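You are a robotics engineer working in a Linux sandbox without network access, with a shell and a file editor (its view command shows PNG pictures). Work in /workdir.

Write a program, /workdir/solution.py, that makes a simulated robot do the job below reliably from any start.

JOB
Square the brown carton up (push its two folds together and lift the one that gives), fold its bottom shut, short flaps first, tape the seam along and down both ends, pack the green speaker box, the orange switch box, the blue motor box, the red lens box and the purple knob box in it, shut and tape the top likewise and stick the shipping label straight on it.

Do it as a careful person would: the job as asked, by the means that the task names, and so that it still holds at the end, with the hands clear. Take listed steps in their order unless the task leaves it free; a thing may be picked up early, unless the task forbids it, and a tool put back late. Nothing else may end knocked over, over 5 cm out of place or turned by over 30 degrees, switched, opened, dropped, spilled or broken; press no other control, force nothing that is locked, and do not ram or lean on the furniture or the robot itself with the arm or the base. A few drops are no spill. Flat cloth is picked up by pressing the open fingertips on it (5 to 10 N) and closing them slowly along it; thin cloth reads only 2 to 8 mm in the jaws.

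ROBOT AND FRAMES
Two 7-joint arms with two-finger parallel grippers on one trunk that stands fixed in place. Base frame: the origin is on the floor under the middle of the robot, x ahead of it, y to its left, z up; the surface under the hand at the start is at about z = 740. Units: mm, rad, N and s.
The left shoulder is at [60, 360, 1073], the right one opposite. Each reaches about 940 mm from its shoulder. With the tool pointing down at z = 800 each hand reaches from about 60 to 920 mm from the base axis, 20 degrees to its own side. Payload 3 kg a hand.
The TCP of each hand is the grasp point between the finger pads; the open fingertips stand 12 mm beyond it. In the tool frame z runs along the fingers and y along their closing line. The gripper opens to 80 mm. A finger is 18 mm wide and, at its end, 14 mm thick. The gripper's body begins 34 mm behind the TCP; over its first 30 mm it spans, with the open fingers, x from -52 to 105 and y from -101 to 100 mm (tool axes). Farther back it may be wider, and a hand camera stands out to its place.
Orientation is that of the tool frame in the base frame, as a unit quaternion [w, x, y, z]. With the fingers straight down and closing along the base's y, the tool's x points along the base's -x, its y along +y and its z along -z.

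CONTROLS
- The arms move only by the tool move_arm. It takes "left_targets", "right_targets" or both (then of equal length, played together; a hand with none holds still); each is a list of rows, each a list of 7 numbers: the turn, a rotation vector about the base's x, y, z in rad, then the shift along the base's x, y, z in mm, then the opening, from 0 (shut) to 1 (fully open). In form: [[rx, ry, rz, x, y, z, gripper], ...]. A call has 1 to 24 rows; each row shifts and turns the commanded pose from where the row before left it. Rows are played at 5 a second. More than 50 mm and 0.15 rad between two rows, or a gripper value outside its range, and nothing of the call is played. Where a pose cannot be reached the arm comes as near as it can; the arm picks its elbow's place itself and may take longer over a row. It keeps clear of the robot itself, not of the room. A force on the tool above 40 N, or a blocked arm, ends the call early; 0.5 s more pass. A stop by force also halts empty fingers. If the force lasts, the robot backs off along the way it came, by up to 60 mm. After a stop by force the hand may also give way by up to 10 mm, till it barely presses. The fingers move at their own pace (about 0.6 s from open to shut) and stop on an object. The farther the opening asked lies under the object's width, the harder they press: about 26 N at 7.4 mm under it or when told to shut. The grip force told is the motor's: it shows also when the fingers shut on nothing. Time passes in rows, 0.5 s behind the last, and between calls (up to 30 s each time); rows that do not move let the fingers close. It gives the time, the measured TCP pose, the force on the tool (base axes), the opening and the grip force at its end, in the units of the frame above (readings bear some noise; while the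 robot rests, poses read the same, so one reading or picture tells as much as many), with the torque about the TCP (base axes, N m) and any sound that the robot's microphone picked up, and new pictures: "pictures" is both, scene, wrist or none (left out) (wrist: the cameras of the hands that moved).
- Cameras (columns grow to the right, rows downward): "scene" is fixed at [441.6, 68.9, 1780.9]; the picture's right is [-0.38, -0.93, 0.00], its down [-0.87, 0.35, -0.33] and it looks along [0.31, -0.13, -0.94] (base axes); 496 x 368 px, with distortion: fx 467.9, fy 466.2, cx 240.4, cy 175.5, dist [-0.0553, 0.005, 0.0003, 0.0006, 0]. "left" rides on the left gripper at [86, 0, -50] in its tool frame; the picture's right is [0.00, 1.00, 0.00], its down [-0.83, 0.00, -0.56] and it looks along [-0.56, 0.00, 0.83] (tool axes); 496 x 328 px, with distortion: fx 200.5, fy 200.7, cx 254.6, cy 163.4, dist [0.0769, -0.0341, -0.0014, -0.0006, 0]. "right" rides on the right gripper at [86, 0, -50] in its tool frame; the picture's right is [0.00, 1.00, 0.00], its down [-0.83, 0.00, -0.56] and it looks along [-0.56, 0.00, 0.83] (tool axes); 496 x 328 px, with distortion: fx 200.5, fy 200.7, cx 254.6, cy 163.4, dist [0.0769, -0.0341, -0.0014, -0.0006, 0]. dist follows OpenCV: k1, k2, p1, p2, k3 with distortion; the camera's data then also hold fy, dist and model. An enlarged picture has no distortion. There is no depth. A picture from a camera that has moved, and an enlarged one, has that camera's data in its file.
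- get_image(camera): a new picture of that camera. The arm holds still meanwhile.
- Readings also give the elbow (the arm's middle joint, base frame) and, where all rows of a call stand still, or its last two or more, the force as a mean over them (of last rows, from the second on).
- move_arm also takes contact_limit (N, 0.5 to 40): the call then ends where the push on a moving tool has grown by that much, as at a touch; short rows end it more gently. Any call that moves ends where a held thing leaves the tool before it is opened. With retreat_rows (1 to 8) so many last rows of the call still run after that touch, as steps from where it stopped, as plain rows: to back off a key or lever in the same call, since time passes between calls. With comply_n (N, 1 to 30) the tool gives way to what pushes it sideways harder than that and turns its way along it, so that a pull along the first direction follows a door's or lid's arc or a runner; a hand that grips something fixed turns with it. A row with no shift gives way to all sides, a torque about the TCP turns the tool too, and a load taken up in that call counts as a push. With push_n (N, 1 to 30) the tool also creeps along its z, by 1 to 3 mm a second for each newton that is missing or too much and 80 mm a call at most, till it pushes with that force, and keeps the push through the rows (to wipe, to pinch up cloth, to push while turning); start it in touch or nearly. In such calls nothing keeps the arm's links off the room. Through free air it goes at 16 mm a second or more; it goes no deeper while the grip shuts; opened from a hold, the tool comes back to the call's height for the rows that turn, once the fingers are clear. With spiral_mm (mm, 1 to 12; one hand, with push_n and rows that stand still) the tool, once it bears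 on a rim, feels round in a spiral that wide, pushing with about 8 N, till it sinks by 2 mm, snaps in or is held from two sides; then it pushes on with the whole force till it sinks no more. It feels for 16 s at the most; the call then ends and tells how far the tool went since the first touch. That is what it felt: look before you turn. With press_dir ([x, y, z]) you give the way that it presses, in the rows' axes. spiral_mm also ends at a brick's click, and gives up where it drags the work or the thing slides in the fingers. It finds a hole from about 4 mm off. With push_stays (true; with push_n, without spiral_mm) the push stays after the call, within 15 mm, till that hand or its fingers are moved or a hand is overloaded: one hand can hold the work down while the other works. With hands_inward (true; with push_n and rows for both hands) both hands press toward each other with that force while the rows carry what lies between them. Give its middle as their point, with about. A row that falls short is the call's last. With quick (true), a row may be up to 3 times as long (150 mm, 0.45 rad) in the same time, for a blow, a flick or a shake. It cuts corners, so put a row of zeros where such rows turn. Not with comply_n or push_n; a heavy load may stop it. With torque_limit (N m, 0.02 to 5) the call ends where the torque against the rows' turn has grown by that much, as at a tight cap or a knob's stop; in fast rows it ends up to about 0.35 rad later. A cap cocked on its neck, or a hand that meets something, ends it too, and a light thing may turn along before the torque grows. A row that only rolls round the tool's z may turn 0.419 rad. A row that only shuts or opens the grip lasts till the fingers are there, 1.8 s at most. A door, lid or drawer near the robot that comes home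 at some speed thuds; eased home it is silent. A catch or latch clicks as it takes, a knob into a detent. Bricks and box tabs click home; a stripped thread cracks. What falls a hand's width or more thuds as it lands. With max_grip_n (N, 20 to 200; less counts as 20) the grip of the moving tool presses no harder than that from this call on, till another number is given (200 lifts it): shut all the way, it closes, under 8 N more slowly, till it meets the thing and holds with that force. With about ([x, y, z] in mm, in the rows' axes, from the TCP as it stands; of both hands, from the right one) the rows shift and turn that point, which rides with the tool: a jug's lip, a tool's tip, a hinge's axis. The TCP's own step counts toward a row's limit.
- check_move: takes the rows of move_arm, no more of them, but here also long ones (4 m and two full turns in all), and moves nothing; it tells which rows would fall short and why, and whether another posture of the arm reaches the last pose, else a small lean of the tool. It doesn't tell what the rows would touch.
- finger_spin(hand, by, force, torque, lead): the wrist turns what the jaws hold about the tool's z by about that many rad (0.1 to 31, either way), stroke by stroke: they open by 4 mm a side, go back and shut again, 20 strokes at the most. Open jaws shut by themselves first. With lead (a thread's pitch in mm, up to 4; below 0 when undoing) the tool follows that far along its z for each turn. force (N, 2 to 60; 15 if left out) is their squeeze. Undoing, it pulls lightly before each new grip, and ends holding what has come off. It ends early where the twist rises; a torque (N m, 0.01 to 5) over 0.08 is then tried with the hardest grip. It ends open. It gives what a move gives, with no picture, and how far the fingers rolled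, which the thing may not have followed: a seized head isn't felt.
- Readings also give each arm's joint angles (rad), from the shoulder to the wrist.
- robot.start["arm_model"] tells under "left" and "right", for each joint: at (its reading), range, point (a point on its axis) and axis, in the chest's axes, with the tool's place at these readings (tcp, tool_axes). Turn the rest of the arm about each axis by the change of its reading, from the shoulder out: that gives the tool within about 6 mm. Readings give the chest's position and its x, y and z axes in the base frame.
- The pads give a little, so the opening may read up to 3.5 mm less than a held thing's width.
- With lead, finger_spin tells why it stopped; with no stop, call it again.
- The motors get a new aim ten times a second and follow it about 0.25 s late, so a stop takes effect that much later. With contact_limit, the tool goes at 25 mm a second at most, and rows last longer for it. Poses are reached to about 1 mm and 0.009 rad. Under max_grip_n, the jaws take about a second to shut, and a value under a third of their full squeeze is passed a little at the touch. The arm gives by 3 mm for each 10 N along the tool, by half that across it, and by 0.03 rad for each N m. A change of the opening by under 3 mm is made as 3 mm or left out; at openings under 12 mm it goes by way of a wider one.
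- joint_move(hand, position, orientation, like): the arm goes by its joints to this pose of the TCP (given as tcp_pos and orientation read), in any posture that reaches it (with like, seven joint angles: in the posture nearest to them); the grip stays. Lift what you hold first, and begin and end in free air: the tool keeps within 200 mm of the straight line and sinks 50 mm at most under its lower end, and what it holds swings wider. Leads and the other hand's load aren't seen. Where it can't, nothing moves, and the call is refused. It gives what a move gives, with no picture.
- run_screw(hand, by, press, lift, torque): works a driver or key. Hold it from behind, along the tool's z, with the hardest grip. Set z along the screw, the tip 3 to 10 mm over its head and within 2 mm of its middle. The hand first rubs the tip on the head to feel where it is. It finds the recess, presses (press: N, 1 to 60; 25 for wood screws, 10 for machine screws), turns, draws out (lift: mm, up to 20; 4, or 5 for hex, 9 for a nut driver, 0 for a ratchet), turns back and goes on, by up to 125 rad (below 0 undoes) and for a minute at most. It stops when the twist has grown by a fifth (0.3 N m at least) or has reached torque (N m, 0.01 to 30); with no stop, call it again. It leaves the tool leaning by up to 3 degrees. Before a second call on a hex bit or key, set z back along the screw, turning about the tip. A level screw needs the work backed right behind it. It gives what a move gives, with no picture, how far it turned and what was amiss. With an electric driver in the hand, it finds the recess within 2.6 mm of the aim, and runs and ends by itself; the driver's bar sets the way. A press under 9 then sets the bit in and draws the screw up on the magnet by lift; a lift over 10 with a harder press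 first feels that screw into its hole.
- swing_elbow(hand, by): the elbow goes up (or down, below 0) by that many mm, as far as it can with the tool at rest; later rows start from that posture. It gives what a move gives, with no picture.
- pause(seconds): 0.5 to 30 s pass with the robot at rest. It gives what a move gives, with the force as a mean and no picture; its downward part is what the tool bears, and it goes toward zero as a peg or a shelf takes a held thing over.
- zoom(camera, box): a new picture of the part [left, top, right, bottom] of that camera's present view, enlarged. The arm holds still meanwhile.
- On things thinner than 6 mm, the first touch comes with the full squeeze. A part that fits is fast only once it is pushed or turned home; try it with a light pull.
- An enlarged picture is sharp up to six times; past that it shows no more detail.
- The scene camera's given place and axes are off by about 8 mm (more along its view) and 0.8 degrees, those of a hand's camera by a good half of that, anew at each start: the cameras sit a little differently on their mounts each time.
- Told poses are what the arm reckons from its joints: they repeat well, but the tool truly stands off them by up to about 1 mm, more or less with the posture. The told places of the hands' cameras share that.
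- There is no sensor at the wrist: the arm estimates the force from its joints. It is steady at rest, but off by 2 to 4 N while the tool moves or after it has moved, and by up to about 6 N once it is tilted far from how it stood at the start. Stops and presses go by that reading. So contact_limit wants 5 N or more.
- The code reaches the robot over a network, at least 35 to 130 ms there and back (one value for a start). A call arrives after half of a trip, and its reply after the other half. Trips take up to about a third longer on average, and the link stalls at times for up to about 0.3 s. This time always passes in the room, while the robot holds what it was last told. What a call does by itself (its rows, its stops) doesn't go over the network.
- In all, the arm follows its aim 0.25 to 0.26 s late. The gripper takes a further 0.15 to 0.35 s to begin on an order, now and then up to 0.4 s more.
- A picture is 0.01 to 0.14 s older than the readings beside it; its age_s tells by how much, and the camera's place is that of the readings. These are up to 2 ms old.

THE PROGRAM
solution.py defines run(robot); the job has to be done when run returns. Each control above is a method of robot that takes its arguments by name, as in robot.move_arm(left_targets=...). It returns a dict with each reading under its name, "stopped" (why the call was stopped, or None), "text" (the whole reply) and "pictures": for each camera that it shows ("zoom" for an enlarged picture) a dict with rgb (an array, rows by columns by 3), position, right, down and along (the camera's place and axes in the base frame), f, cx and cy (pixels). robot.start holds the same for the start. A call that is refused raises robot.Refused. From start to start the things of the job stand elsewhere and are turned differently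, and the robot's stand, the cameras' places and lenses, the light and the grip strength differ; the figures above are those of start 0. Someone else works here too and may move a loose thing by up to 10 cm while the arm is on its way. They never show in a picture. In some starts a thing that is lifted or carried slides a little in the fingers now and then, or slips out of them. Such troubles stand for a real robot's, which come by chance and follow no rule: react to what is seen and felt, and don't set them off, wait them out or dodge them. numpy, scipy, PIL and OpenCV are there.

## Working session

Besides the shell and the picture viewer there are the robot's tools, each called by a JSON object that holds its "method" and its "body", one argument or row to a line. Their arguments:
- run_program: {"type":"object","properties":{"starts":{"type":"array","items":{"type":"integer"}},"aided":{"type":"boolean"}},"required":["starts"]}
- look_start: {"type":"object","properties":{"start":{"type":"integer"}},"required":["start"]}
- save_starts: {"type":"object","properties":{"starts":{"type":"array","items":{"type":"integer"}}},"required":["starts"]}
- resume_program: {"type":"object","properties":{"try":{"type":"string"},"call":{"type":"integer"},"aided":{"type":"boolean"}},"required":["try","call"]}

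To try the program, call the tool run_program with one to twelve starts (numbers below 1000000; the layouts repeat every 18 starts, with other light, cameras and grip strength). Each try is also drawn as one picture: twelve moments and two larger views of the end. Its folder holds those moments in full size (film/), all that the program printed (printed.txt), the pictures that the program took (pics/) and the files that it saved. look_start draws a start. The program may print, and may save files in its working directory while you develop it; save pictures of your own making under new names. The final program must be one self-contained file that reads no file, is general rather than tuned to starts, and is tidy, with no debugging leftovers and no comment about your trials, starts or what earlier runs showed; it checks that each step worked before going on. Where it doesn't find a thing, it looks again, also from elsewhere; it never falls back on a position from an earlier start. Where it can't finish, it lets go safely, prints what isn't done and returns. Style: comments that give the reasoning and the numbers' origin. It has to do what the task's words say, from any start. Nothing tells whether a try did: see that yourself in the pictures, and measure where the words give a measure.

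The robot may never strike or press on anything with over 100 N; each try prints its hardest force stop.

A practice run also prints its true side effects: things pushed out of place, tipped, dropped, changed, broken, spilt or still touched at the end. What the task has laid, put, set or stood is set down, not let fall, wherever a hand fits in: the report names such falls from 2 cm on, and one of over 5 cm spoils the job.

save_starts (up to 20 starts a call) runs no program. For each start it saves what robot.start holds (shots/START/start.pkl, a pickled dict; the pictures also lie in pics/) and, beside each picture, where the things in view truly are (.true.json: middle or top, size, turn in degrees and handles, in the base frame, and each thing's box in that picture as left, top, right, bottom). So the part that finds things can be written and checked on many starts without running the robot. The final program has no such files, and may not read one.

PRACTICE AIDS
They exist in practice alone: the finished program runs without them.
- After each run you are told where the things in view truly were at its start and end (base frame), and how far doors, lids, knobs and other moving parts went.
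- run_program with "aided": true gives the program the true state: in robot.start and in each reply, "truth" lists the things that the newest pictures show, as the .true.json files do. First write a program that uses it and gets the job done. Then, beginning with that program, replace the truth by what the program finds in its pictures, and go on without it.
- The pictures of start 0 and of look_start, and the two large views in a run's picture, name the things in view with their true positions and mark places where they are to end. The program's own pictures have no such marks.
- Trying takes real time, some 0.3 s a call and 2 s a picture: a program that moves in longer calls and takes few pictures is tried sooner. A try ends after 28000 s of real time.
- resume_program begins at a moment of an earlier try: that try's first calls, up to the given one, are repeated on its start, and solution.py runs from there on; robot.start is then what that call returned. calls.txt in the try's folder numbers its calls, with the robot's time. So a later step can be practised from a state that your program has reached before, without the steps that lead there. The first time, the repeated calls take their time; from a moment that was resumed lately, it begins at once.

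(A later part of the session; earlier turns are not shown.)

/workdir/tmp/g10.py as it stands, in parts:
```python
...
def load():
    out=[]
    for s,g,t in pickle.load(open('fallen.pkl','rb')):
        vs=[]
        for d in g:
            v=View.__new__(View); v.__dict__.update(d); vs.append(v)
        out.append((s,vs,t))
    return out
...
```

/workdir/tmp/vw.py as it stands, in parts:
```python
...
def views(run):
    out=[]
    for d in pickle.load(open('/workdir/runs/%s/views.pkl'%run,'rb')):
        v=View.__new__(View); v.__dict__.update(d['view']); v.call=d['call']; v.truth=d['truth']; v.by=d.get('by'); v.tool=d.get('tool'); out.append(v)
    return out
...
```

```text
truly, at the start (base frame, mm): green speaker box middle [624.0, 160.0, 757.0], turned 40.0 degrees; brown carton inside top [639.0, -77.0, 818.0], turned -77.0 degrees; orange switch box middle [859.0, 228.0, 757.0], turned 3.0 degrees; blue motor box middle [717.0, 139.0, 757.0], turned -88.0 degrees; red lens box middle [755.0, 339.0, 757.0], turned -88.0 degrees; purple knob box middle [834.0, 114.0, 757.0], turned 76.0 degrees; shipping label middle [947.0, -366.0, 815.0], turned -105.0 degrees; brown carton back bottom flap middle [628.0, -233.0, 751.0], turned to 0.0 degrees (shut 90.0, open 0.0); brown carton back wall middle [715.0, -214.0, 751.0], turned to 178.0 degrees (shut 90.0, open 0.0); brown carton front bottom flap middle [596.0, -87.0, 742.0], turned to 0.0 degrees (shut 90.0, open 0.0); brown carton back top flap middle [802.0, -194.0, 751.0], turned to 0.0 degrees (shut 90.0, open 0.0); brown carton left bottom flap middle [592.0, -52.0, 748.0], turned to 0.0 degrees (shut 90.0, open 0.0); brown carton left wall middle [675.0, -33.0, 748.0], turned to 2.0 degrees (shut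 90.0, open 0.0); red tape gun middle [723.0, -505.0, 769.0], turned 10.0 degrees; brown carton front top flap middle [769.0, -48.0, 742.0], turned to 0.0 degrees (shut 90.0, open 0.0); brown carton left top flap middle [757.0, -15.0, 748.0], turned to 0.0 degrees (shut 90.0, open 0.0)
truly, at the end (base frame, mm): brown carton middle [730.0, 29.0, 792.0], turned -66.0 degrees; shipping label middle [629.0, -21.0, 845.0], turned 24.0 degrees; brown carton right top flap middle [690.0, -72.0, 839.0], turned to 89.7 degrees (shut 90.0, open 0.0); brown carton left top flap middle [632.0, 63.0, 839.0], turned to 89.7 degrees (shut 90.0, open 0.0); brown carton right wall middle [706.0, -107.0, 792.0], turned to 88.0 degrees (shut 90.0, open 0.0); brown carton left wall middle [616.0, 98.0, 792.0], turned to 88.0 degrees (shut 90.0, open 0.0); brown carton back top flap middle [627.0, -22.0, 843.0], turned to 89.4 degrees (shut 90.0, open 0.0); brown carton front top flap middle [695.0, 13.0, 843.0], turned to 89.5 degrees (shut 90.0, open 0.0); red tape gun middle [724.0, -505.0, 769.0], turned 11.0 degrees; brown carton back wall middle [592.0, -38.0, 792.0], turned to 92.0 degrees (shut 90.0, open 0.0); label feeder middle [972.0, -373.0, 777.0], turned -105.0 degrees
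truly, parts that move: brown carton back bottom flap turns from 90 (shut) to 0 (open) degrees: 0 at the start, -2.3 to 90.4 on the way, 90 at the end; brown carton back wall turns from 90 (shut) to 0 (open) degrees: 178 at the start, 45 to 178 on the way, 92 at the end; brown carton front bottom flap turns from 90 (shut) to 0 (open) degrees: 0 at the start, 0 to 90.4 on the way, 90 at the end; brown carton back top flap turns from 90 (shut) to 0 (open) degrees: 0 at the start, -91 to 89.7 on the way, 89.4 at the end; brown carton left bottom flap turns from 90 (shut) to 0 (open) degrees: 0 at the start, 0 to 151 on the way, 89.7 at the end; brown carton left wall turns from 90 (shut) to 0 (open) degrees: 2 at the start, 2 to 135 on the way, 88 at the end; brown carton front top flap turns from 90 (shut) to 0 (open) degrees: 0 at the start, -91.2 to 89.7 on the way, 89.5 at the end; brown carton left top flap turns from 90 (shut) to 0 (open) degrees: 0 at the start, -108.6 to 107.2 on the way, 89.7 at the end
DONE []

start 2026: the program ran to its end; ended at 1512 s after 852 calls; force stops 0; side effects: none; picture: runs/074_start2026/film.png
truly, at the start (base frame, mm): brown carton middle [672.0, -103.0, 742.0], turned -100.0 degrees; green speaker box middle [576.0, 96.0, 757.0], turned 167.0 degrees; brown carton inside top [628.0, -95.0, 818.0], turned -100.0 degrees; orange switch box middle [562.0, 209.0, 757.0], turned 51.0 degrees; blue motor box middle [740.0, 98.0, 757.0], turned 79.0 degrees; red lens box middle [868.0, 183.0, 757.0], turned -11.0 degrees; purple knob box middle [682.0, 228.0, 757.0], turned -38.0 degrees; shipping label middle [907.0, -422.0, 815.0], turned -94.0 degrees; brown carton back wall middle [647.0, -250.0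, 751.0], turned to 178.0 degrees (shut 90.0, open 0.0); brown carton back bottom flap middle [559.0, -236.0, 751.0], turned to 0.0 degrees (shut 90.0, open 0.0); brown carton back top flap middle [735.0, -265.0, 751.0], turned to 0.0 degrees (shut 90.0, open 0.0); brown carton front bottom flap middle [584.0, -88.0, 742.0], turned to 0.0 degrees (shut 90.0, open 0.0); brown carton left wall middle [678.0, -68.0, 748.0], turned to 2.0 degrees (shut 90.0, open 0.0); brown carton left bottom flap middle [594.0, -54.0, 748.0], turned to 0.0 degrees (shut 90.0, open 0.0); brown carton front top flap middle [759.0, -117.0, 742.0], turned to 0.0 degrees (shut 90.0, open 0.0); brown carton left top flap middle [761.0, -82.0, 748.0], turned to 0.0 degrees (shut 90.0, open 0.0)
truly, at the end (base frame, mm): brown carton middle [730.0, 29.0, 792.0], turned -66.0 degrees; shipping label middle [627.0, -21.0, 846.0], turned 25.0 degrees; brown carton right top flap middle [690.0, -73.0, 839.0], turned to 89.7 degrees (shut 90.0, open 0.0); brown carton left top flap middle [632.0, 63.0, 839.0], turned to 89.7 degrees (shut 90.0, open 0.0); brown carton right wall middle [707.0, -107.0, 792.0], turned to 88.1 degrees (shut 90.0, open 0.0); brown carton left wall middle [615.0, 97.0, 792.0], turned to 88.1 degrees (shut 90.0, open 0.0); brown carton back top flap middle [627.0, -23.0, 844.0], turned to 89.1 degrees (shut 90.0, open 0.0); brown carton front top flap middle [696.0, 13.0, 843.0], turned to 89.3 degrees (shut 90.0, open 0.0); brown carton back wall middle [592.0, -39.0, 792.0], turned to 91.9 degrees (shut 90.0, open 0.0); label feeder middle [933.0, -424.0, 777.0], turned -94.0 degrees; leaflet middle [963.0, -96.0, 873.0], turned -93.0 degrees; red tape gun middle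 [747.0, -598.0, 769.0], turned -1.0 degrees
truly, parts that move: brown carton back wall turns from 90 (shut) to 0 (open) degrees: 178 at the start, 45 to 178 on the way, 91.9 at the end; brown carton back bottom flap turns from 90 (shut) to 0 (open) degrees: 0 at the start, -2.3 to 90.3 on the way, 90 at the end; brown carton back top flap turns from 90 (shut) to 0 (open) degrees: 0 at the start, -89.9 to 89.5 on the way, 89.1 at the end; brown carton front bottom flap turns from 90 (shut) to 0 (open) degrees: 0 at the start, 0 to 90.3 on the way, 90 at the end; brown carton left wall turns from 90 (shut) to 0 (open) degrees: 2 at the start, 2 to 135 on the way, 88.1 at the end; brown carton left bottom flap turns from 90 (shut) to 0 (open) degrees: 0 at the start, 0 to 148.5 on the way, 89.7 at the end; brown carton front top flap turns from 90 (shut) to 0 (open) degrees: 0 at the start, -91 to 89.6 on the way, 89.3 at the end; brown carton left top flap turns from 90 (shut) to 0 (open) degrees: 0 at the start, -107.9 to 107.3 on the way, 89.7 at the end
DONE []

start 2029: the program ran to its end; ended at 1524 s after 862 calls; force stops 0; side effects: none; picture: runs/074_start2029/film.png
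truly, at the start (base frame, mm): brown carton middle [739.0, -133.0, 742.0], turned -100.0 degrees; green speaker box middle [760.0, 55.0, 757.0], turned 113.0 degrees; brown carton inside top [695.0, -125.0, 818.0], turned -100.0 degrees; orange switch box middle [642.0, 131.0, 757.0], turned -104.0 degrees; blue motor box middle [794.0, 196.0, 757.0], turned 159.0 degrees; red lens box middle [679.0, 335.0, 757.0], turned 7.0 degrees; purple knob box middle [903.0, 185.0, 757.0], turned -176.0 degrees; shipping label middle [947.0, -395.0, 815.0], turned -90.0 degrees; brown carton back bottom flap middle [624.0, -264.0, 751.0], turned to 0.0 degrees (shut 90.0, open 0.0); brown carton right bottom flap middle [622.0, -300.0, 744.0], turned to -0.0 degrees (shut 90.0, open 0.0); brown carton back wall middle [712.0, -280.0, 751.0], turned to 178.0 degrees (shut 90.0, open 0.0); brown carton front bottom flap middle [651.0, -117.0, 742.0], turned to 0.0 degrees (shut 90.0, open 0.0); brown carton right wall middle [705.0, -315.0, 744.0], turned to 2.0 degrees (shut 90.0, open 0.0); brown carton left bottom flap middle [661.0, -83.0, 748.0], turned to 0.0 degrees (shut 90.0, open 0.0); brown carton left wall middle [745.0, -98.0, 748.0], turned to 2.0 degrees (shut 90.0, open 0.0); brown carton back top flap middle [799.0, -296.0, 751.0], turned to 0.0 degrees (shut 90.0, open 0.0)
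truly, at the end (base frame, mm): brown carton middle [729.0, 28.0, 792.0], turned -66.0 degrees; shipping label middle [625.0, -20.0, 846.0], turned 24.0 degrees; brown carton right top flap middle [688.0, -73.0, 839.0], turned to 89.6 degrees (shut 90.0, open 0.0); brown carton left top flap middle [631.0, 63.0, 839.0], turned to 89.6 degrees (shut 90.0, open 0.0); brown carton right wall middle [705.0, -108.0, 792.0], turned to 88.0 degrees (shut 90.0, open 0.0); brown carton left wall middle [614.0, 97.0, 792.0], turned to 88.0 degrees (shut 90.0, open 0.0); brown carton back top flap middle [625.0, -23.0, 844.0], turned to 88.5 degrees (shut 90.0, open 0.0); brown carton front top flap middle [694.0, 13.0, 844.0], turned to 88.5 degrees (shut 90.0, open 0.0); brown carton back wall middle [590.0, -39.0, 792.0], turned to 92.0 degrees (shut 90.0, open 0.0); red tape gun middle [784.0, -563.0, 769.0], turned -2.0 degrees; label feeder middle [973.0, -395.0, 777.0], turned -90.0 degrees
truly, parts that move: brown carton back bottom flap turns from 90 (shut) to 0 (open) degrees: 0 at the start, -2.3 to 90.3 on the way, 90 at the end; brown carton right bottom flap turns from 90 (shut) to 0 (open) degrees: -0 at the start, -0 to 152 on the way, 89.7 at the end; brown carton back wall turns from 90 (shut) to 0 (open) degrees: 178 at the start, 45 to 178 on the way, 92 at the end; brown carton front bottom flap turns from 90 (shut) to 0 (open) degrees: 0 at the start, 0 to 90.3 on the way, 90 at the end; brown carton right wall turns from 90 (shut) to 0 (open) degrees: 2 at the start, 2 to 135 on the way, 88 at the end; brown carton left bottom flap turns from 90 (shut) to 0 (open) degrees: 0 at the start, 0 to 147.1 on the way, 89.7 at the end; brown carton left wall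 turns from 90 (shut) to 0 (open) degrees: 2 at the start, 2 to 135 on the way, 88 at the end; brown carton back top flap turns from 90 (shut) to 0 (open) degrees: 0 at the start, -90.2 to 88.5 on the way, 88.5 at the end
DONE []

start 2030: the program ran to its end; ended at 1529 s after 882 calls; force stops 1, the hardest at 40 N; side effects: none; picture: runs/074_start2030/film.png
truly, at the start (base frame, mm): brown carton middle [701.0, -19.0, 742.0], turned -104.0 degrees; green speaker box middle [806.0, 150.0, 757.0], turned -12.0 degrees; brown carton inside top [658.0, -8.0, 818.0], turned -104.0 degrees; orange switch box middle [634.0, 316.0, 757.0], turned -6.0 degrees; blue motor box middle [706.0, 162.0, 757.0], turned 3.0 degrees; red lens box middle [720.0, 312.0, 757.0], turned -85.0 degrees; purple knob box middle [809.0, 262.0, 757.0], turned 82.0 degrees; shipping label middle [870.0, -295.0, 815.0], turned -90.0 degrees; brown carton back bottom flap middle [578.0, -142.0, 751.0], turned to 0.0 degrees (shut 90.0, open 0.0); brown carton back wall middle [664.0, -164.0, 751.0], turned to 178.0 degrees (shut 90.0, open 0.0); brown carton back top flap middle [750.0, -186.0, 751.0], turned to 0.0 degrees (shut 90.0, open 0.0); brown carton front bottom flap middle [615.0, 3.0, 742.0], turned to 0.0 degrees (shut 90.0, open 0.0); brown carton left bottom flap middle [628.0, 36.0, 748.0], turned to 0.0 degrees (shut 90.0, open 0.0); red tape gun middle [674.0, -456.0, 769.0], turned 10.0 degrees; brown carton left wall middle [710.0, 15.0, 748.0], turned to 2.0 degrees (shut 90.0, open 0.0); brown carton front top flap middle [788.0, -41.0, 742.0], turned to 0.0 degrees (shut 90.0, open 0.0)
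truly, at the end (base frame, mm): brown carton middle [703.0, 28.0, 792.0], turned -66.0 degrees; shipping label middle [601.0, -20.0, 846.0], turned 24.0 degrees; brown carton right top flap middle [663.0, -73.0, 839.0], turned to 89.6 degrees (shut 90.0, open 0.0); red tape gun middle [672.0, -453.0, 769.0], turned 11.0 degrees; brown carton right wall middle [680.0, -108.0, 792.0], turned to 88.1 degrees (shut 90.0, open 0.0); brown carton left top flap middle [605.0, 62.0, 839.0], turned to 89.6 degrees (shut 90.0, open 0.0); brown carton left wall middle [589.0, 96.0, 792.0], turned to 88.1 degrees (shut 90.0, open 0.0); brown carton back top flap middle [600.0, -24.0, 844.0], turned to 88.8 degrees (shut 90.0, open 0.0); brown carton front top flap middle [669.0, 12.0, 844.0], turned to 88.9 degrees (shut 90.0, open 0.0); label feeder middle [896.0, -295.0, 777.0], turned -90.0 degrees; brown carton back wall middle [565.0, -39.0, 792.0], turned to 91.9 degrees (shut 90.0, open 0.0)
truly, parts that move: brown carton back bottom flap turns from 90 (shut) to 0 (open) degrees: 0 at the start, -2.2 to 90.3 on the way, 90 at the end; brown carton back wall turns from 90 (shut) to 0 (open) degrees: 178 at the start, 45 to 178 on the way, 91.9 at the end; brown carton back top flap turns from 90 (shut) to 0 (open) degrees: 0 at the start, -89.8 to 89.1 on the way, 88.8 at the end; brown carton front bottom flap turns from 90 (shut) to 0 (open) degrees: 0 at the start, 0 to 90.3 on the way, 90 at the end; brown carton left bottom flap turns from 90 (shut) to 0 (open) degrees: 0 at the start, 0 to 146.1 on the way, 89.7 at the end; brown carton left wall turns from 90 (shut) to 0 (open) degrees: 2 at the start, 2 to 135 on the way, 88.1 at the end; brown carton front top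 flap turns from 90 (shut) to 0 (open) degrees: 0 at the start, -91.6 to 89.2 on the way, 88.9 at the end; brown carton left top flap turns from 90 (shut) to 0 (open) degrees: 0 at the start, -108.6 to 106.5 on the way, 89.6 at the end
DONE []

start 2032: the program ran to its end; ended at 1559 s after 873 calls; force stops 0; side effects: none; picture: runs/074_start2032/film.png
truly, at the start (base frame, mm): brown carton middle [656.0, -82.0, 742.0], turned -99.0 degrees; green speaker box middle [635.0, 120.0, 757.0], turned 47.0 degrees; brown carton inside top [612.0, -75.0, 818.0], turned -99.0 degrees; orange switch box middle [585.0, 264.0, 757.0], turned -46.0 degrees; blue motor box middle [756.0, 99.0, 757.0], turned -124.0 degrees; red lens box middle [746.0, 335.0, 757.0], turned -9.0 degrees; purple knob box middle [918.0, 186.0, 757.0], turned -120.0 degrees; shipping label middle [925.0, -417.0, 815.0], turned -97.0 degrees; brown carton back bottom flap middle [546.0, -217.0, 751.0], turned to 0.0 degrees (shut 90.0, open 0.0); brown carton back wall middle [633.0, -230.0, 751.0], turned to 178.0 degrees (shut 90.0, open 0.0); brown carton front bottom flap middle [568.0, -68.0, 742.0], turned to 0.0 degrees (shut 90.0, open 0.0); brown carton back top flap middle [721.0, -244.0, 751.0], turned to 0.0 degrees (shut 90.0, open 0.0); brown carton left bottom flap middle [578.0, -34.0, 748.0], turned to 0.0 degrees (shut 90.0, open 0.0); brown carton left wall middle [662.0, -47.0, 748.0], turned to 2.0 degrees (shut 90.0, open 0.0); brown carton front top flap middle [744.0, -95.0, 742.0], turned to 0.0 degrees (shut 90.0, open 0.0); brown carton left top flap middle [746.0, -60.0, 748.0], turned to 0.0 degrees (shut 90.0, open 0.0)
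truly, at the end (base frame, mm): brown carton middle [730.0, 28.0, 792.0], turned -66.0 degrees; shipping label middle [629.0, -21.0, 846.0], turned 25.0 degrees; brown carton right top flap middle [689.0, -73.0, 839.0], turned to 89.7 degrees (shut 90.0, open 0.0); brown carton left top flap middle [631.0, 62.0, 839.0], turned to 89.7 degrees (shut 90.0, open 0.0); brown carton right wall middle [706.0, -108.0, 792.0], turned to 88.1 degrees (shut 90.0, open 0.0); brown carton left wall middle [615.0, 97.0, 792.0], turned to 88.1 degrees (shut 90.0, open 0.0); brown carton back top flap middle [626.0, -23.0, 844.0], turned to 89.3 degrees (shut 90.0, open 0.0); brown carton front top flap middle [695.0, 12.0, 844.0], turned to 89.3 degrees (shut 90.0, open 0.0); red tape gun middle [694.0, -545.0, 769.0], turned 17.0 degrees; brown carton back wall middle [591.0, -39.0, 792.0], turned to 91.9 degrees (shut 90.0, open 0.0); label feeder middle [951.0, -420.0, 777.0], turned -97.0 degrees; leaflet middle [984.0, -125.0, 873.0], turned -92.0 degrees
truly, parts that move: brown carton back bottom flap turns from 90 (shut) to 0 (open) degrees: 0 at the start, -2.2 to 90.3 on the way, 90 at the end; brown carton back wall turns from 90 (shut) to 0 (open) degrees: 178 at the start, 45 to 178 on the way, 91.9 at the end; brown carton front bottom flap turns from 90 (shut) to 0 (open) degrees: 0 at the start, 0 to 90.3 on the way, 90 at the end; brown carton back top flap turns from 90 (shut) to 0 (open) degrees: 0 at the start, -92 to 89.5 on the way, 89.3 at the end; brown carton left bottom flap turns from 90 (shut) to 0 (open) degrees: 0 at the start, 0 to 146.5 on the way, 89.7 at the end; brown carton left wall turns from 90 (shut) to 0 (open) degrees: 2 at the start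, 2 to 135 on the way, 88.1 at the end; brown carton front top flap turns from 90 (shut) to 0 (open) degrees: 0 at the start, -91.2 to 89.6 on the way, 89.3 at the end; brown carton left top flap turns from 90 (shut) to 0 (open) degrees: 0 at the start, -108.4 to 107.3 on the way, 89.7 at the end
DONE []

start 2033: the program ran to its end; ended at 1746 s after 955 calls; force stops 0; side effects: none; picture: runs/074_start2033/film.png
truly, at the start (base frame, mm): brown carton middle [693.0, -176.0, 742.0], turned -98.0 degrees; green speaker box middle [555.0, 66.0, 757.0], turned 34.0 degrees; brown carton inside top [649.0, -170.0, 818.0], turned -98.0 degrees; orange switch box middle [586.0, 236.0, 757.0], turned 157.0 degrees; blue motor box middle [646.0, 73.0, 757.0], turned -95.0 degrees; red lens box middle [684.0, 242.0, 757.0], turned 67.0 degrees; purple knob box middle [809.0, 165.0, 757.0], turned -140.0 degrees; shipping label middle [930.0, -463.0, 815.0], turned -115.0 degrees; brown carton back bottom flap middle [585.0, -312.0, 751.0], turned to 0.0 degrees (shut 90.0, open 0.0); brown carton front bottom flap middle [605.0, -164.0, 742.0], turned to 0.0 degrees (shut 90.0, open 0.0); brown carton left bottom flap middle [614.0, -130.0, 748.0], turned to 0.0 degrees (shut 90.0, open 0.0); brown carton right bottom flap middle [584.0, -348.0, 744.0], turned to -0.0 degrees (shut 90.0, open 0.0); brown carton back wall middle [673.0, -324.0, 751.0], turned to 178.0 degrees (shut 90.0, open 0.0); brown carton left wall middle [698.0, -141.0, 748.0], turned to 2.0 degrees (shut 90.0, open 0.0); brown carton right wall middle [668.0, -359.0, 744.0], turned to 2.0 degrees (shut 90.0, open 0.0); brown carton back top flap middle [761.0,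 -336.0, 751.0], turned to 0.0 degrees (shut 90.0, open 0.0)
truly, at the end (base frame, mm): brown carton middle [730.0, 28.0, 792.0], turned -66.0 degrees; shipping label middle [626.0, -21.0, 846.0], turned 24.0 degrees; brown carton right top flap middle [690.0, -74.0, 839.0], turned to 89.7 degrees (shut 90.0, open 0.0); brown carton left top flap middle [632.0, 62.0, 839.0], turned to 89.7 degrees (shut 90.0, open 0.0); brown carton right wall middle [706.0, -108.0, 792.0], turned to 88.0 degrees (shut 90.0, open 0.0); brown carton left wall middle [615.0, 96.0, 792.0], turned to 88.0 degrees (shut 90.0, open 0.0); brown carton back top flap middle [627.0, -24.0, 844.0], turned to 89.0 degrees (shut 90.0, open 0.0); brown carton front top flap middle [695.0, 12.0, 844.0], turned to 89.0 degrees (shut 90.0, open 0.0); brown carton back wall middle [592.0, -40.0, 792.0], turned to 92.0 degrees (shut 90.0, open 0.0); leaflet middle [965.0, -155.0, 873.0], turned -91.0 degrees; label feeder middle [954.0, -474.0, 777.0], turned -115.0 degrees; red tape gun middle [689.0, -643.0, 769.0], turned 18.0 degrees
truly, parts that move: brown carton back bottom flap turns from 90 (shut) to 0 (open) degrees: 0 at the start, -2.3 to 90.3 on the way, 90 at the end; brown carton front bottom flap turns from 90 (shut) to 0 (open) degrees: 0 at the start, 0 to 90.3 on the way, 90 at the end; brown carton left bottom flap turns from 90 (shut) to 0 (open) degrees: 0 at the start, 0 to 148.5 on the way, 89.7 at the end; brown carton right bottom flap turns from 90 (shut) to 0 (open) degrees: -0 at the start, -0 to 152.2 on the way, 89.7 at the end; brown carton back wall turns from 90 (shut) to 0 (open) degrees: 178 at the start, 45 to 178 on the way, 92 at the end; brown carton left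 wall turns from 90 (shut) to 0 (open) degrees: 2 at the start, 2 to 135 on the way, 88 at the end; brown carton right wall turns from 90 (shut) to 0 (open) degrees: 2 at the start, 2 to 135 on the way, 88 at the end; brown carton back top flap turns from 90 (shut) to 0 (open) degrees: 0 at the start, -90.9 to 89.1 on the way, 89 at the end
Drawing back: the purple box has moved
Drawing back: (stopped in row 13 (right hand): the held thing left the tool; the commanded pose is now the measured one)
DONE []
```

```bash
cd /workdir; grep -v -E "^      (left|right)| press | -?[0-9]+ L " runs/074_start2016/log.txt | cut -c1-200 | head -70; ls runs/074_start2016 runs/074_start2016/film
```

```text
== step 0 from call 0 t 0.0
survey label [ 940.2 -448.3    1.9] None gun [ 649.9 -664.7   11.7] None flat [ 662.3 -160.8  -75.1] {'green': array([773.7, 306.4,   6.3]), 'orange': array([642.4,  29.8,  51.7]), 'blue': array([904.
== step 1 from call 17 t 12.3
23 search L [-1.1 -1.2 -1.2] R [ 1.5 -0.8  0.5]  purple box (array([831.3,  66.4,  -4.6,  75. ,  50. ,  34. ]), 1.0)
23 purple L [-1.1 -1.2 -1.2] R [ 1.5 -0.8  0.5]  [831.3  66.4  -4.6] None [0. 0. 0.]
38 search L [-0.5 -0.4 -0.1] R [1.5 0.  0.8]  green box (array([773.2, 307.1,   7.3,  75. ,  50. ,  34. ]), 1.0)
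38 green L [-0.5 -0.4 -0.1] R [1.5 0.  0.8]  [773.2 307.1   7.3] None [0. 0. 0.]
53 search L [-1.8  1.5 -0.2] R [ 0.4 -0.9  0.5]  blue box (array([905.4, 165.2,  73.8,  75. ,  50. ,  34. ]), 1.0)
53 blue L [-1.8  1.5 -0.2] R [ 0.4 -0.9  0.5]  [905.4 165.2  73.8] None [-109.6  109.6    0. ]
   ! 56 stopped in row 6 (left hand): the force on the tool changed by as much as was asked; the commanded pose now li []
57 dragging L [-5.9 -0.6  7.8] R [ 0.7 -0.2  0.5] 
58 dragged L [-1.9 -0.7 -1.8] R [ 0.9 -0.4  0.6] 
63 search L [ 0.6  0.8 -0.6] R [ 1.  -0.1  0.8]  blue box (array([868.8, 199.5,  74.8,  75. ,  50. ,  34. ]), 1.0)
63 blue L [ 0.6  0.8 -0.6] R [ 1.  -0.1  0.8]  [868.8 199.5  74.8] None [-67.2  67.2   0. ]
   ! 66 stopped in row 3 (left hand): the force on the tool changed by as much as was asked; the commanded pose now li []
67 dragging L [ 1.7 -0.3  7.4] R [ 1.4 -0.1  0.3] 
68 dragged L [-0.8 -2.3 -1.2] R [ 1.3 -0.5  0.3] 
73 search L [-0.8 -1.1  0. ] R [ 1.6 -0.6  0.7]  blue box (array([782. , 251.8,  84.8,  75. ,  34. ,  50. ]), 0.9)
74 standing L [ 0.2 -0.7 -1.4] R [ 2.2 -0.8  0.5]  blue [782.  251.8  84.8  75.   34.   50. ] None
   ! 76 stopped in row 6 (left hand): the force on the tool changed by as much as was asked; the commanded pose now li []
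77 dragging L [-2.  -0.7  5. ] R [ 2.2 -1.1  0.5] 
   ! 78 stopped in row 11 (left hand): the force on the tool changed by as much as was asked; the commanded pose now l []
78 dragged L [-3.1 -0.9  4.7] R [ 1.9 -1.2  0.9] 
83 search L [-0.9 -0.4  0.7] R [2.  0.3 0.5]  blue box (array([740.8, 255.4,  84.8,  75. ,  50. ,  34. ]), 1.0)
83 blue L [-0.9 -0.4  0.7] R [2.  0.3 0.5]  [740.8 255.4  84.8] None [-19.3   5.2   0. ]
   ! 86 stopped in row 6 (left hand): the force on the tool changed by as much as was asked; the commanded pose now li []
87 dragging L [-4.7  0.1 12.1] R [2.1 0.7 0.2] 
88 dragged L [ 6.1 -3.5  9.4] R [2.  0.8 0.4] 
93 search L [-0.5 -1.   0.9] R [1.8 0.4 0.1]  blue box (array([725.5, 259. ,  83.7,  75. ,  50. ,  34. ]), 1.0)
93 blue L [-0.5 -1.   0.9] R [1.8 0.4 0.1]  [725.5 259.   83.7] None [0. 0. 0.]
108 search L [-0.5 -0.8 -0.7] R [ 0.2 -0.2  0.3]  red box (array([728.9, 174. ,  61.9,  75. ,  50. ,  34. ]), 1.0)
108 red L [-0.5 -0.8 -0.7] R [ 0.2 -0.2  0.3]  [728.9 174.   61.9] None [0. 0. 0.]
123 search L [ 0.2  0.2 -0.2] R [ 0.7 -0.8  0.9]  orange box (array([642.1,  30.5,  52.7,  75. ,  50. ,  34. ]), 1.0)
123 orange L [ 0.2  0.2 -0.2] R [ 0.7 -0.8  0.9]  [642.1  30.5  52.7] None [0. 0. 0.]
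== step 2 from call 134 t 231.3
142 see L [-1.7 -0.8  0.5] R [0.7 0.  0.3]  0 [ 662.1 -162.   -75. ] 0.85 
148 pressed L [-4.4  3.5 10.5] R [-5.  -0.7 17.9] 
149 slid L [ 0.3 -4.1  8.7] R [  1.7 -11.4  18.4] 
159 see L [-0.1 -1.3  0.7] R [ 2.3 -1.3  1.3]  0 [664.6  39.9 -89.1] 0.86 
165 pressed L [-2.8  0.5 10.6] R [-4.6 -4.9 19.9] 
166 slid L [ 0.3 -8.4  8. ] R [  1.4 -14.3  17.1] 
176 see L [-0.7 -0.3  0.5] R [1.9 0.  0.4]  0 [665.6  50.4 -90.1] 0.86 
183 sq24 L [-1.2 13.7  1.8] R [  2.4 -13.9   4.2]  
186 sq48 L [-0.5  4.9 -2.2] R [ 1.2 -5.1  1.9]  
187 sq84 L [-1.5  1.3 -0.4] R [ 1.8 -2.3  1.1]  
188 sq95 L [-2.5  1.4 -0.4] R [ 2.7 -1.8  5.7]  
190 sq135 L [-2.5 -1.2 -0.1] R [2.5 1.2 8.4]  
200 see L [-1.1  0.   0.1] R [ 2.1  1.  -0.1]  0 [663.6 -86.7  -0.4   2.3] 0.76 0.30 
== step 3 from call 200 t 374.1
204 pinched L [-1.  -2.8 -2.3] R [ 1.3 -0.7  1.9]  3.1
206 stood L [-1.2  0.7  8.7] R [ 1.4 -0.5  1.8]  3.1
215 see L [-1.  -0.3  0.8] R [ 2.  -1.4  0.7]  0 [657.3  -1.5 115.3  -3.8   1.5  -0.2   1.1] 0.91 0.41 
== step 4 from call 215 t 401.4
218 shorts L [ 0.3 -3.4  2.3] R [-1.6  3.9  3.3]  
226 see L [-1.   0.7  0. ] R [ 1.  -1.7  0.3]  0 [656.8  -2.1 114.5  39.4  57.7  -0.5   1. ] 0.91 0.91 0.91 0.76 
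230 longs L [2.9 2.6 6.8] R [-1.8 -2.6  7.4]  
238 see L [-1.  -0.2  0.4] R [ 1.7 -0.4  1. ]  0 [659.1  -0.5 114.6  54.   81.6  51.   52.3] 0.91 0.91 0.80 0.91 
== step 5 from call 238 t 470.6
242 held L [-3.3 -1.7  9.7] R [ 2.5 -1.1  1.3]  
243 glance L [-3.3 -1.7  9.7] R [ 2.5 -1.1  1.3]  [660.4  -1.2 114.5  95.   90.   86.5  85.6] 0.80 
249 gun L [-2.7 -2.2  8.4] R [ 2.4 -0.5  0.9]  [ 651.3 -668.    12.2] 1.0 None [ 0.46  0.91 -1.28  1.71  1.4   1.24  1.53]
252 gun gripped L [-2.4 -2.2  8.4] R [ 2.  -2.3  1.4]  21.8 [ 0.34  1.2  -0.98  1.68  1.75  0.94  1.5 ]
257 in hand 0.94 L [-3.  -2.3  8. ] R [ 0.9  0.7 -4.5]  
284 in hand 0.95 L [-2.7 -1.6  8.5] R [ 0.2  0.1 -3.4]  
303 lifted L [-3.1 -1.5  5.2] R [ 2.4  0.1 -4. ] heard: snap 
325 see L [ 0.  -0.4 -1.6] R [ 1.6 -1.3  0.6]  0 [659.3  -0.7 115.6  59.4  90.   87.2  86.4] 0.87 0.87 
325 tape [29 24 25 25 26 26 26 26 26 27 27 26 26 25 25]
339 see L [ 0.1 -1.3 -0.1] R [ 1.4 -0.4  1.1]  0 [664.7  -6.9  51.9  90.1  56.   88.8  75.4] 0.87 0.88 
353 see L [-1.6 -1.5 -0.6] R [ 2.7 -2.1  0.3]  0 [657.9  -3.7 -40.7  78.6  85.   93.   88.1] 0.90 0.91 
367 see L [-0.6  0.6  0.8] R [ 2.  -1.8  1.2]  1 [658.8  -5.9 -62.4  81.4  56.6  92.8  88.9] 0.85 0.87 
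runs/074_start2016:
calls.txt
film
film.png
log.txt
pics
printed.txt
solution.py
states.pkl
views.pkl

runs/074_start2016/film:
00_0s.png
01_46s.png
02_98s.png
03_164s.png
04_254s.png
05_398s.png
06_547s.png
07_715s.png
08_887s.png
09_1094s.png
10_1354s.png
11_1644s.png
```

View /workdir/runs/074_start2016/film.png

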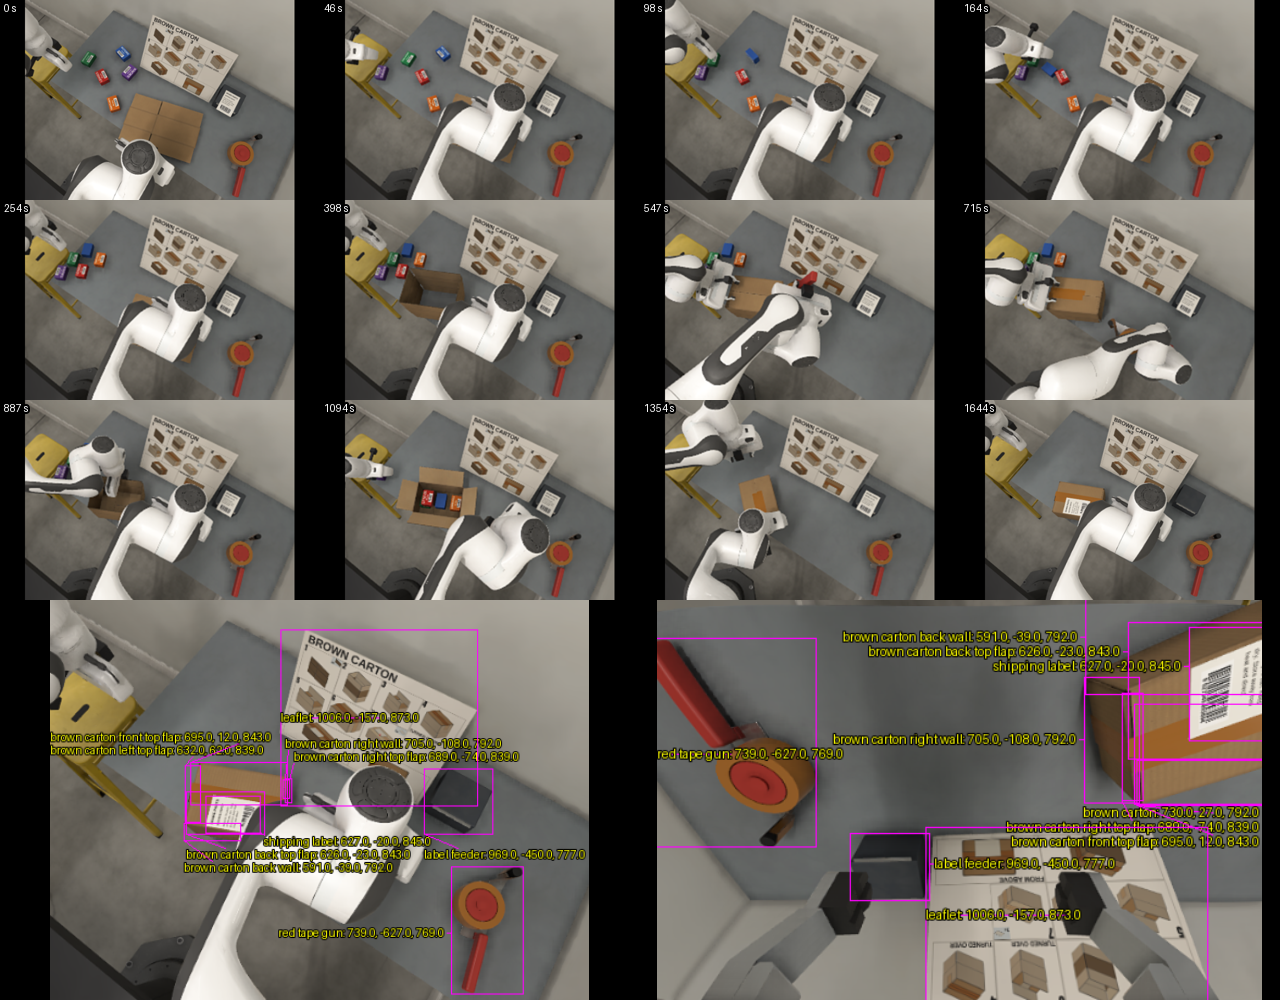

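```bash
cd /workdir && cat tmp/vw.py; cat > tmp/ver.py <<'EOF'
import pickle,sys,glob,numpy as np,cv2
def crop(v,c,half=170,out=(200,150)):
    P=np.array([[c[0]+dx,c[1]+dy,z] for dx in(-half,half) for dy in(-half,half) for z in (800,)])
    s=(np.array([c[0],c[1],820.])-v['place'])@v['axes']@v['lens'].T; u=s[:2]/s[2]; r=half*v['lens'][0,0]/s[2]*1.05
    M=np.array([[out[0]/2/r,0,out[0]/2-u[0]*out[0]/2/r],[0,out[0]/2/r,out[1]/2-u[1]*out[0]/2/r]])
    return cv2.warpAffine(v['rgb'],M,out,flags=cv2.INTER_CUBIC)
rows=[]
for d in sys.argv[1:]:
    S=pickle.load(open(d+'/views.pkl','rb')); st=pickle.load(open(d+'/states.pkl','rb')); c=st[1]['spot']
    def last(k,n):
        end=st[k]['calls'] if k in st else 1e9
        return [s['view'] for s in S if s['call']<=end][-n:]
    ims=[crop(v,c,o) for v,o in zip(last(6,2)+last(9,3)[:1]+last(9,1)+last(12,2),(160,160,150,180,160,160))]
    r=np.hstack(ims); cv2.putText(r,d.split('start')[1],(2,14),0,0.5,(255,255,0),1); rows.append(r)
cv2.imwrite('/workdir/tmp/m.png',np.vstack(rows)[...,::-1])
EOF
python3 tmp/ver.py $(ls -d runs/074_* | head -6); cp tmp/m.png tmp/m1.png; python3 tmp/ver.py $(ls -d runs/074_* | tail -6); cp tmp/m.png tmp/m2.png
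```

```text
import pickle,sys,time,numpy as np,cv2
for f in ('a_core','b_eyes','c_carton','d_tape','e_boxes','f_label'): exec(open('/workdir/src/%s.py'%f).read())
say=note_contrast=lambda *a:None
np.set_printoptions(precision=1,suppress=True,linewidth=200)
def views(run):
    out=[]
    for d in pickle.load(open('/workdir/runs/%s/views.pkl'%run,'rb')):
        v=View.__new__(View); v.__dict__.update(d['view']); v.call=d['call']; v.truth=d['truth']; v.by=d.get('by'); v.tool=d.get('tool'); out.append(v)
    return out
def sheet(ims,cols,name='/workdir/tmp/m.png',sc=1):
    ims=[np.dstack([i]*3) if i.ndim==2 else i for i in ims]; ims=ims+[np.zeros_like(ims[0])]*(-len(ims)%cols)
    M=np.vstack([np.hstack(ims[i:i+cols]) for i in range(0,len(ims),cols)]).astype(np.uint8)
    cv2.imwrite(name,cv2.resize(M,None,fx=sc,fy=sc,interpolation=cv2.INTER_AREA if sc<1 else cv2.INTER_CUBIC)[:,:,::-1])
```

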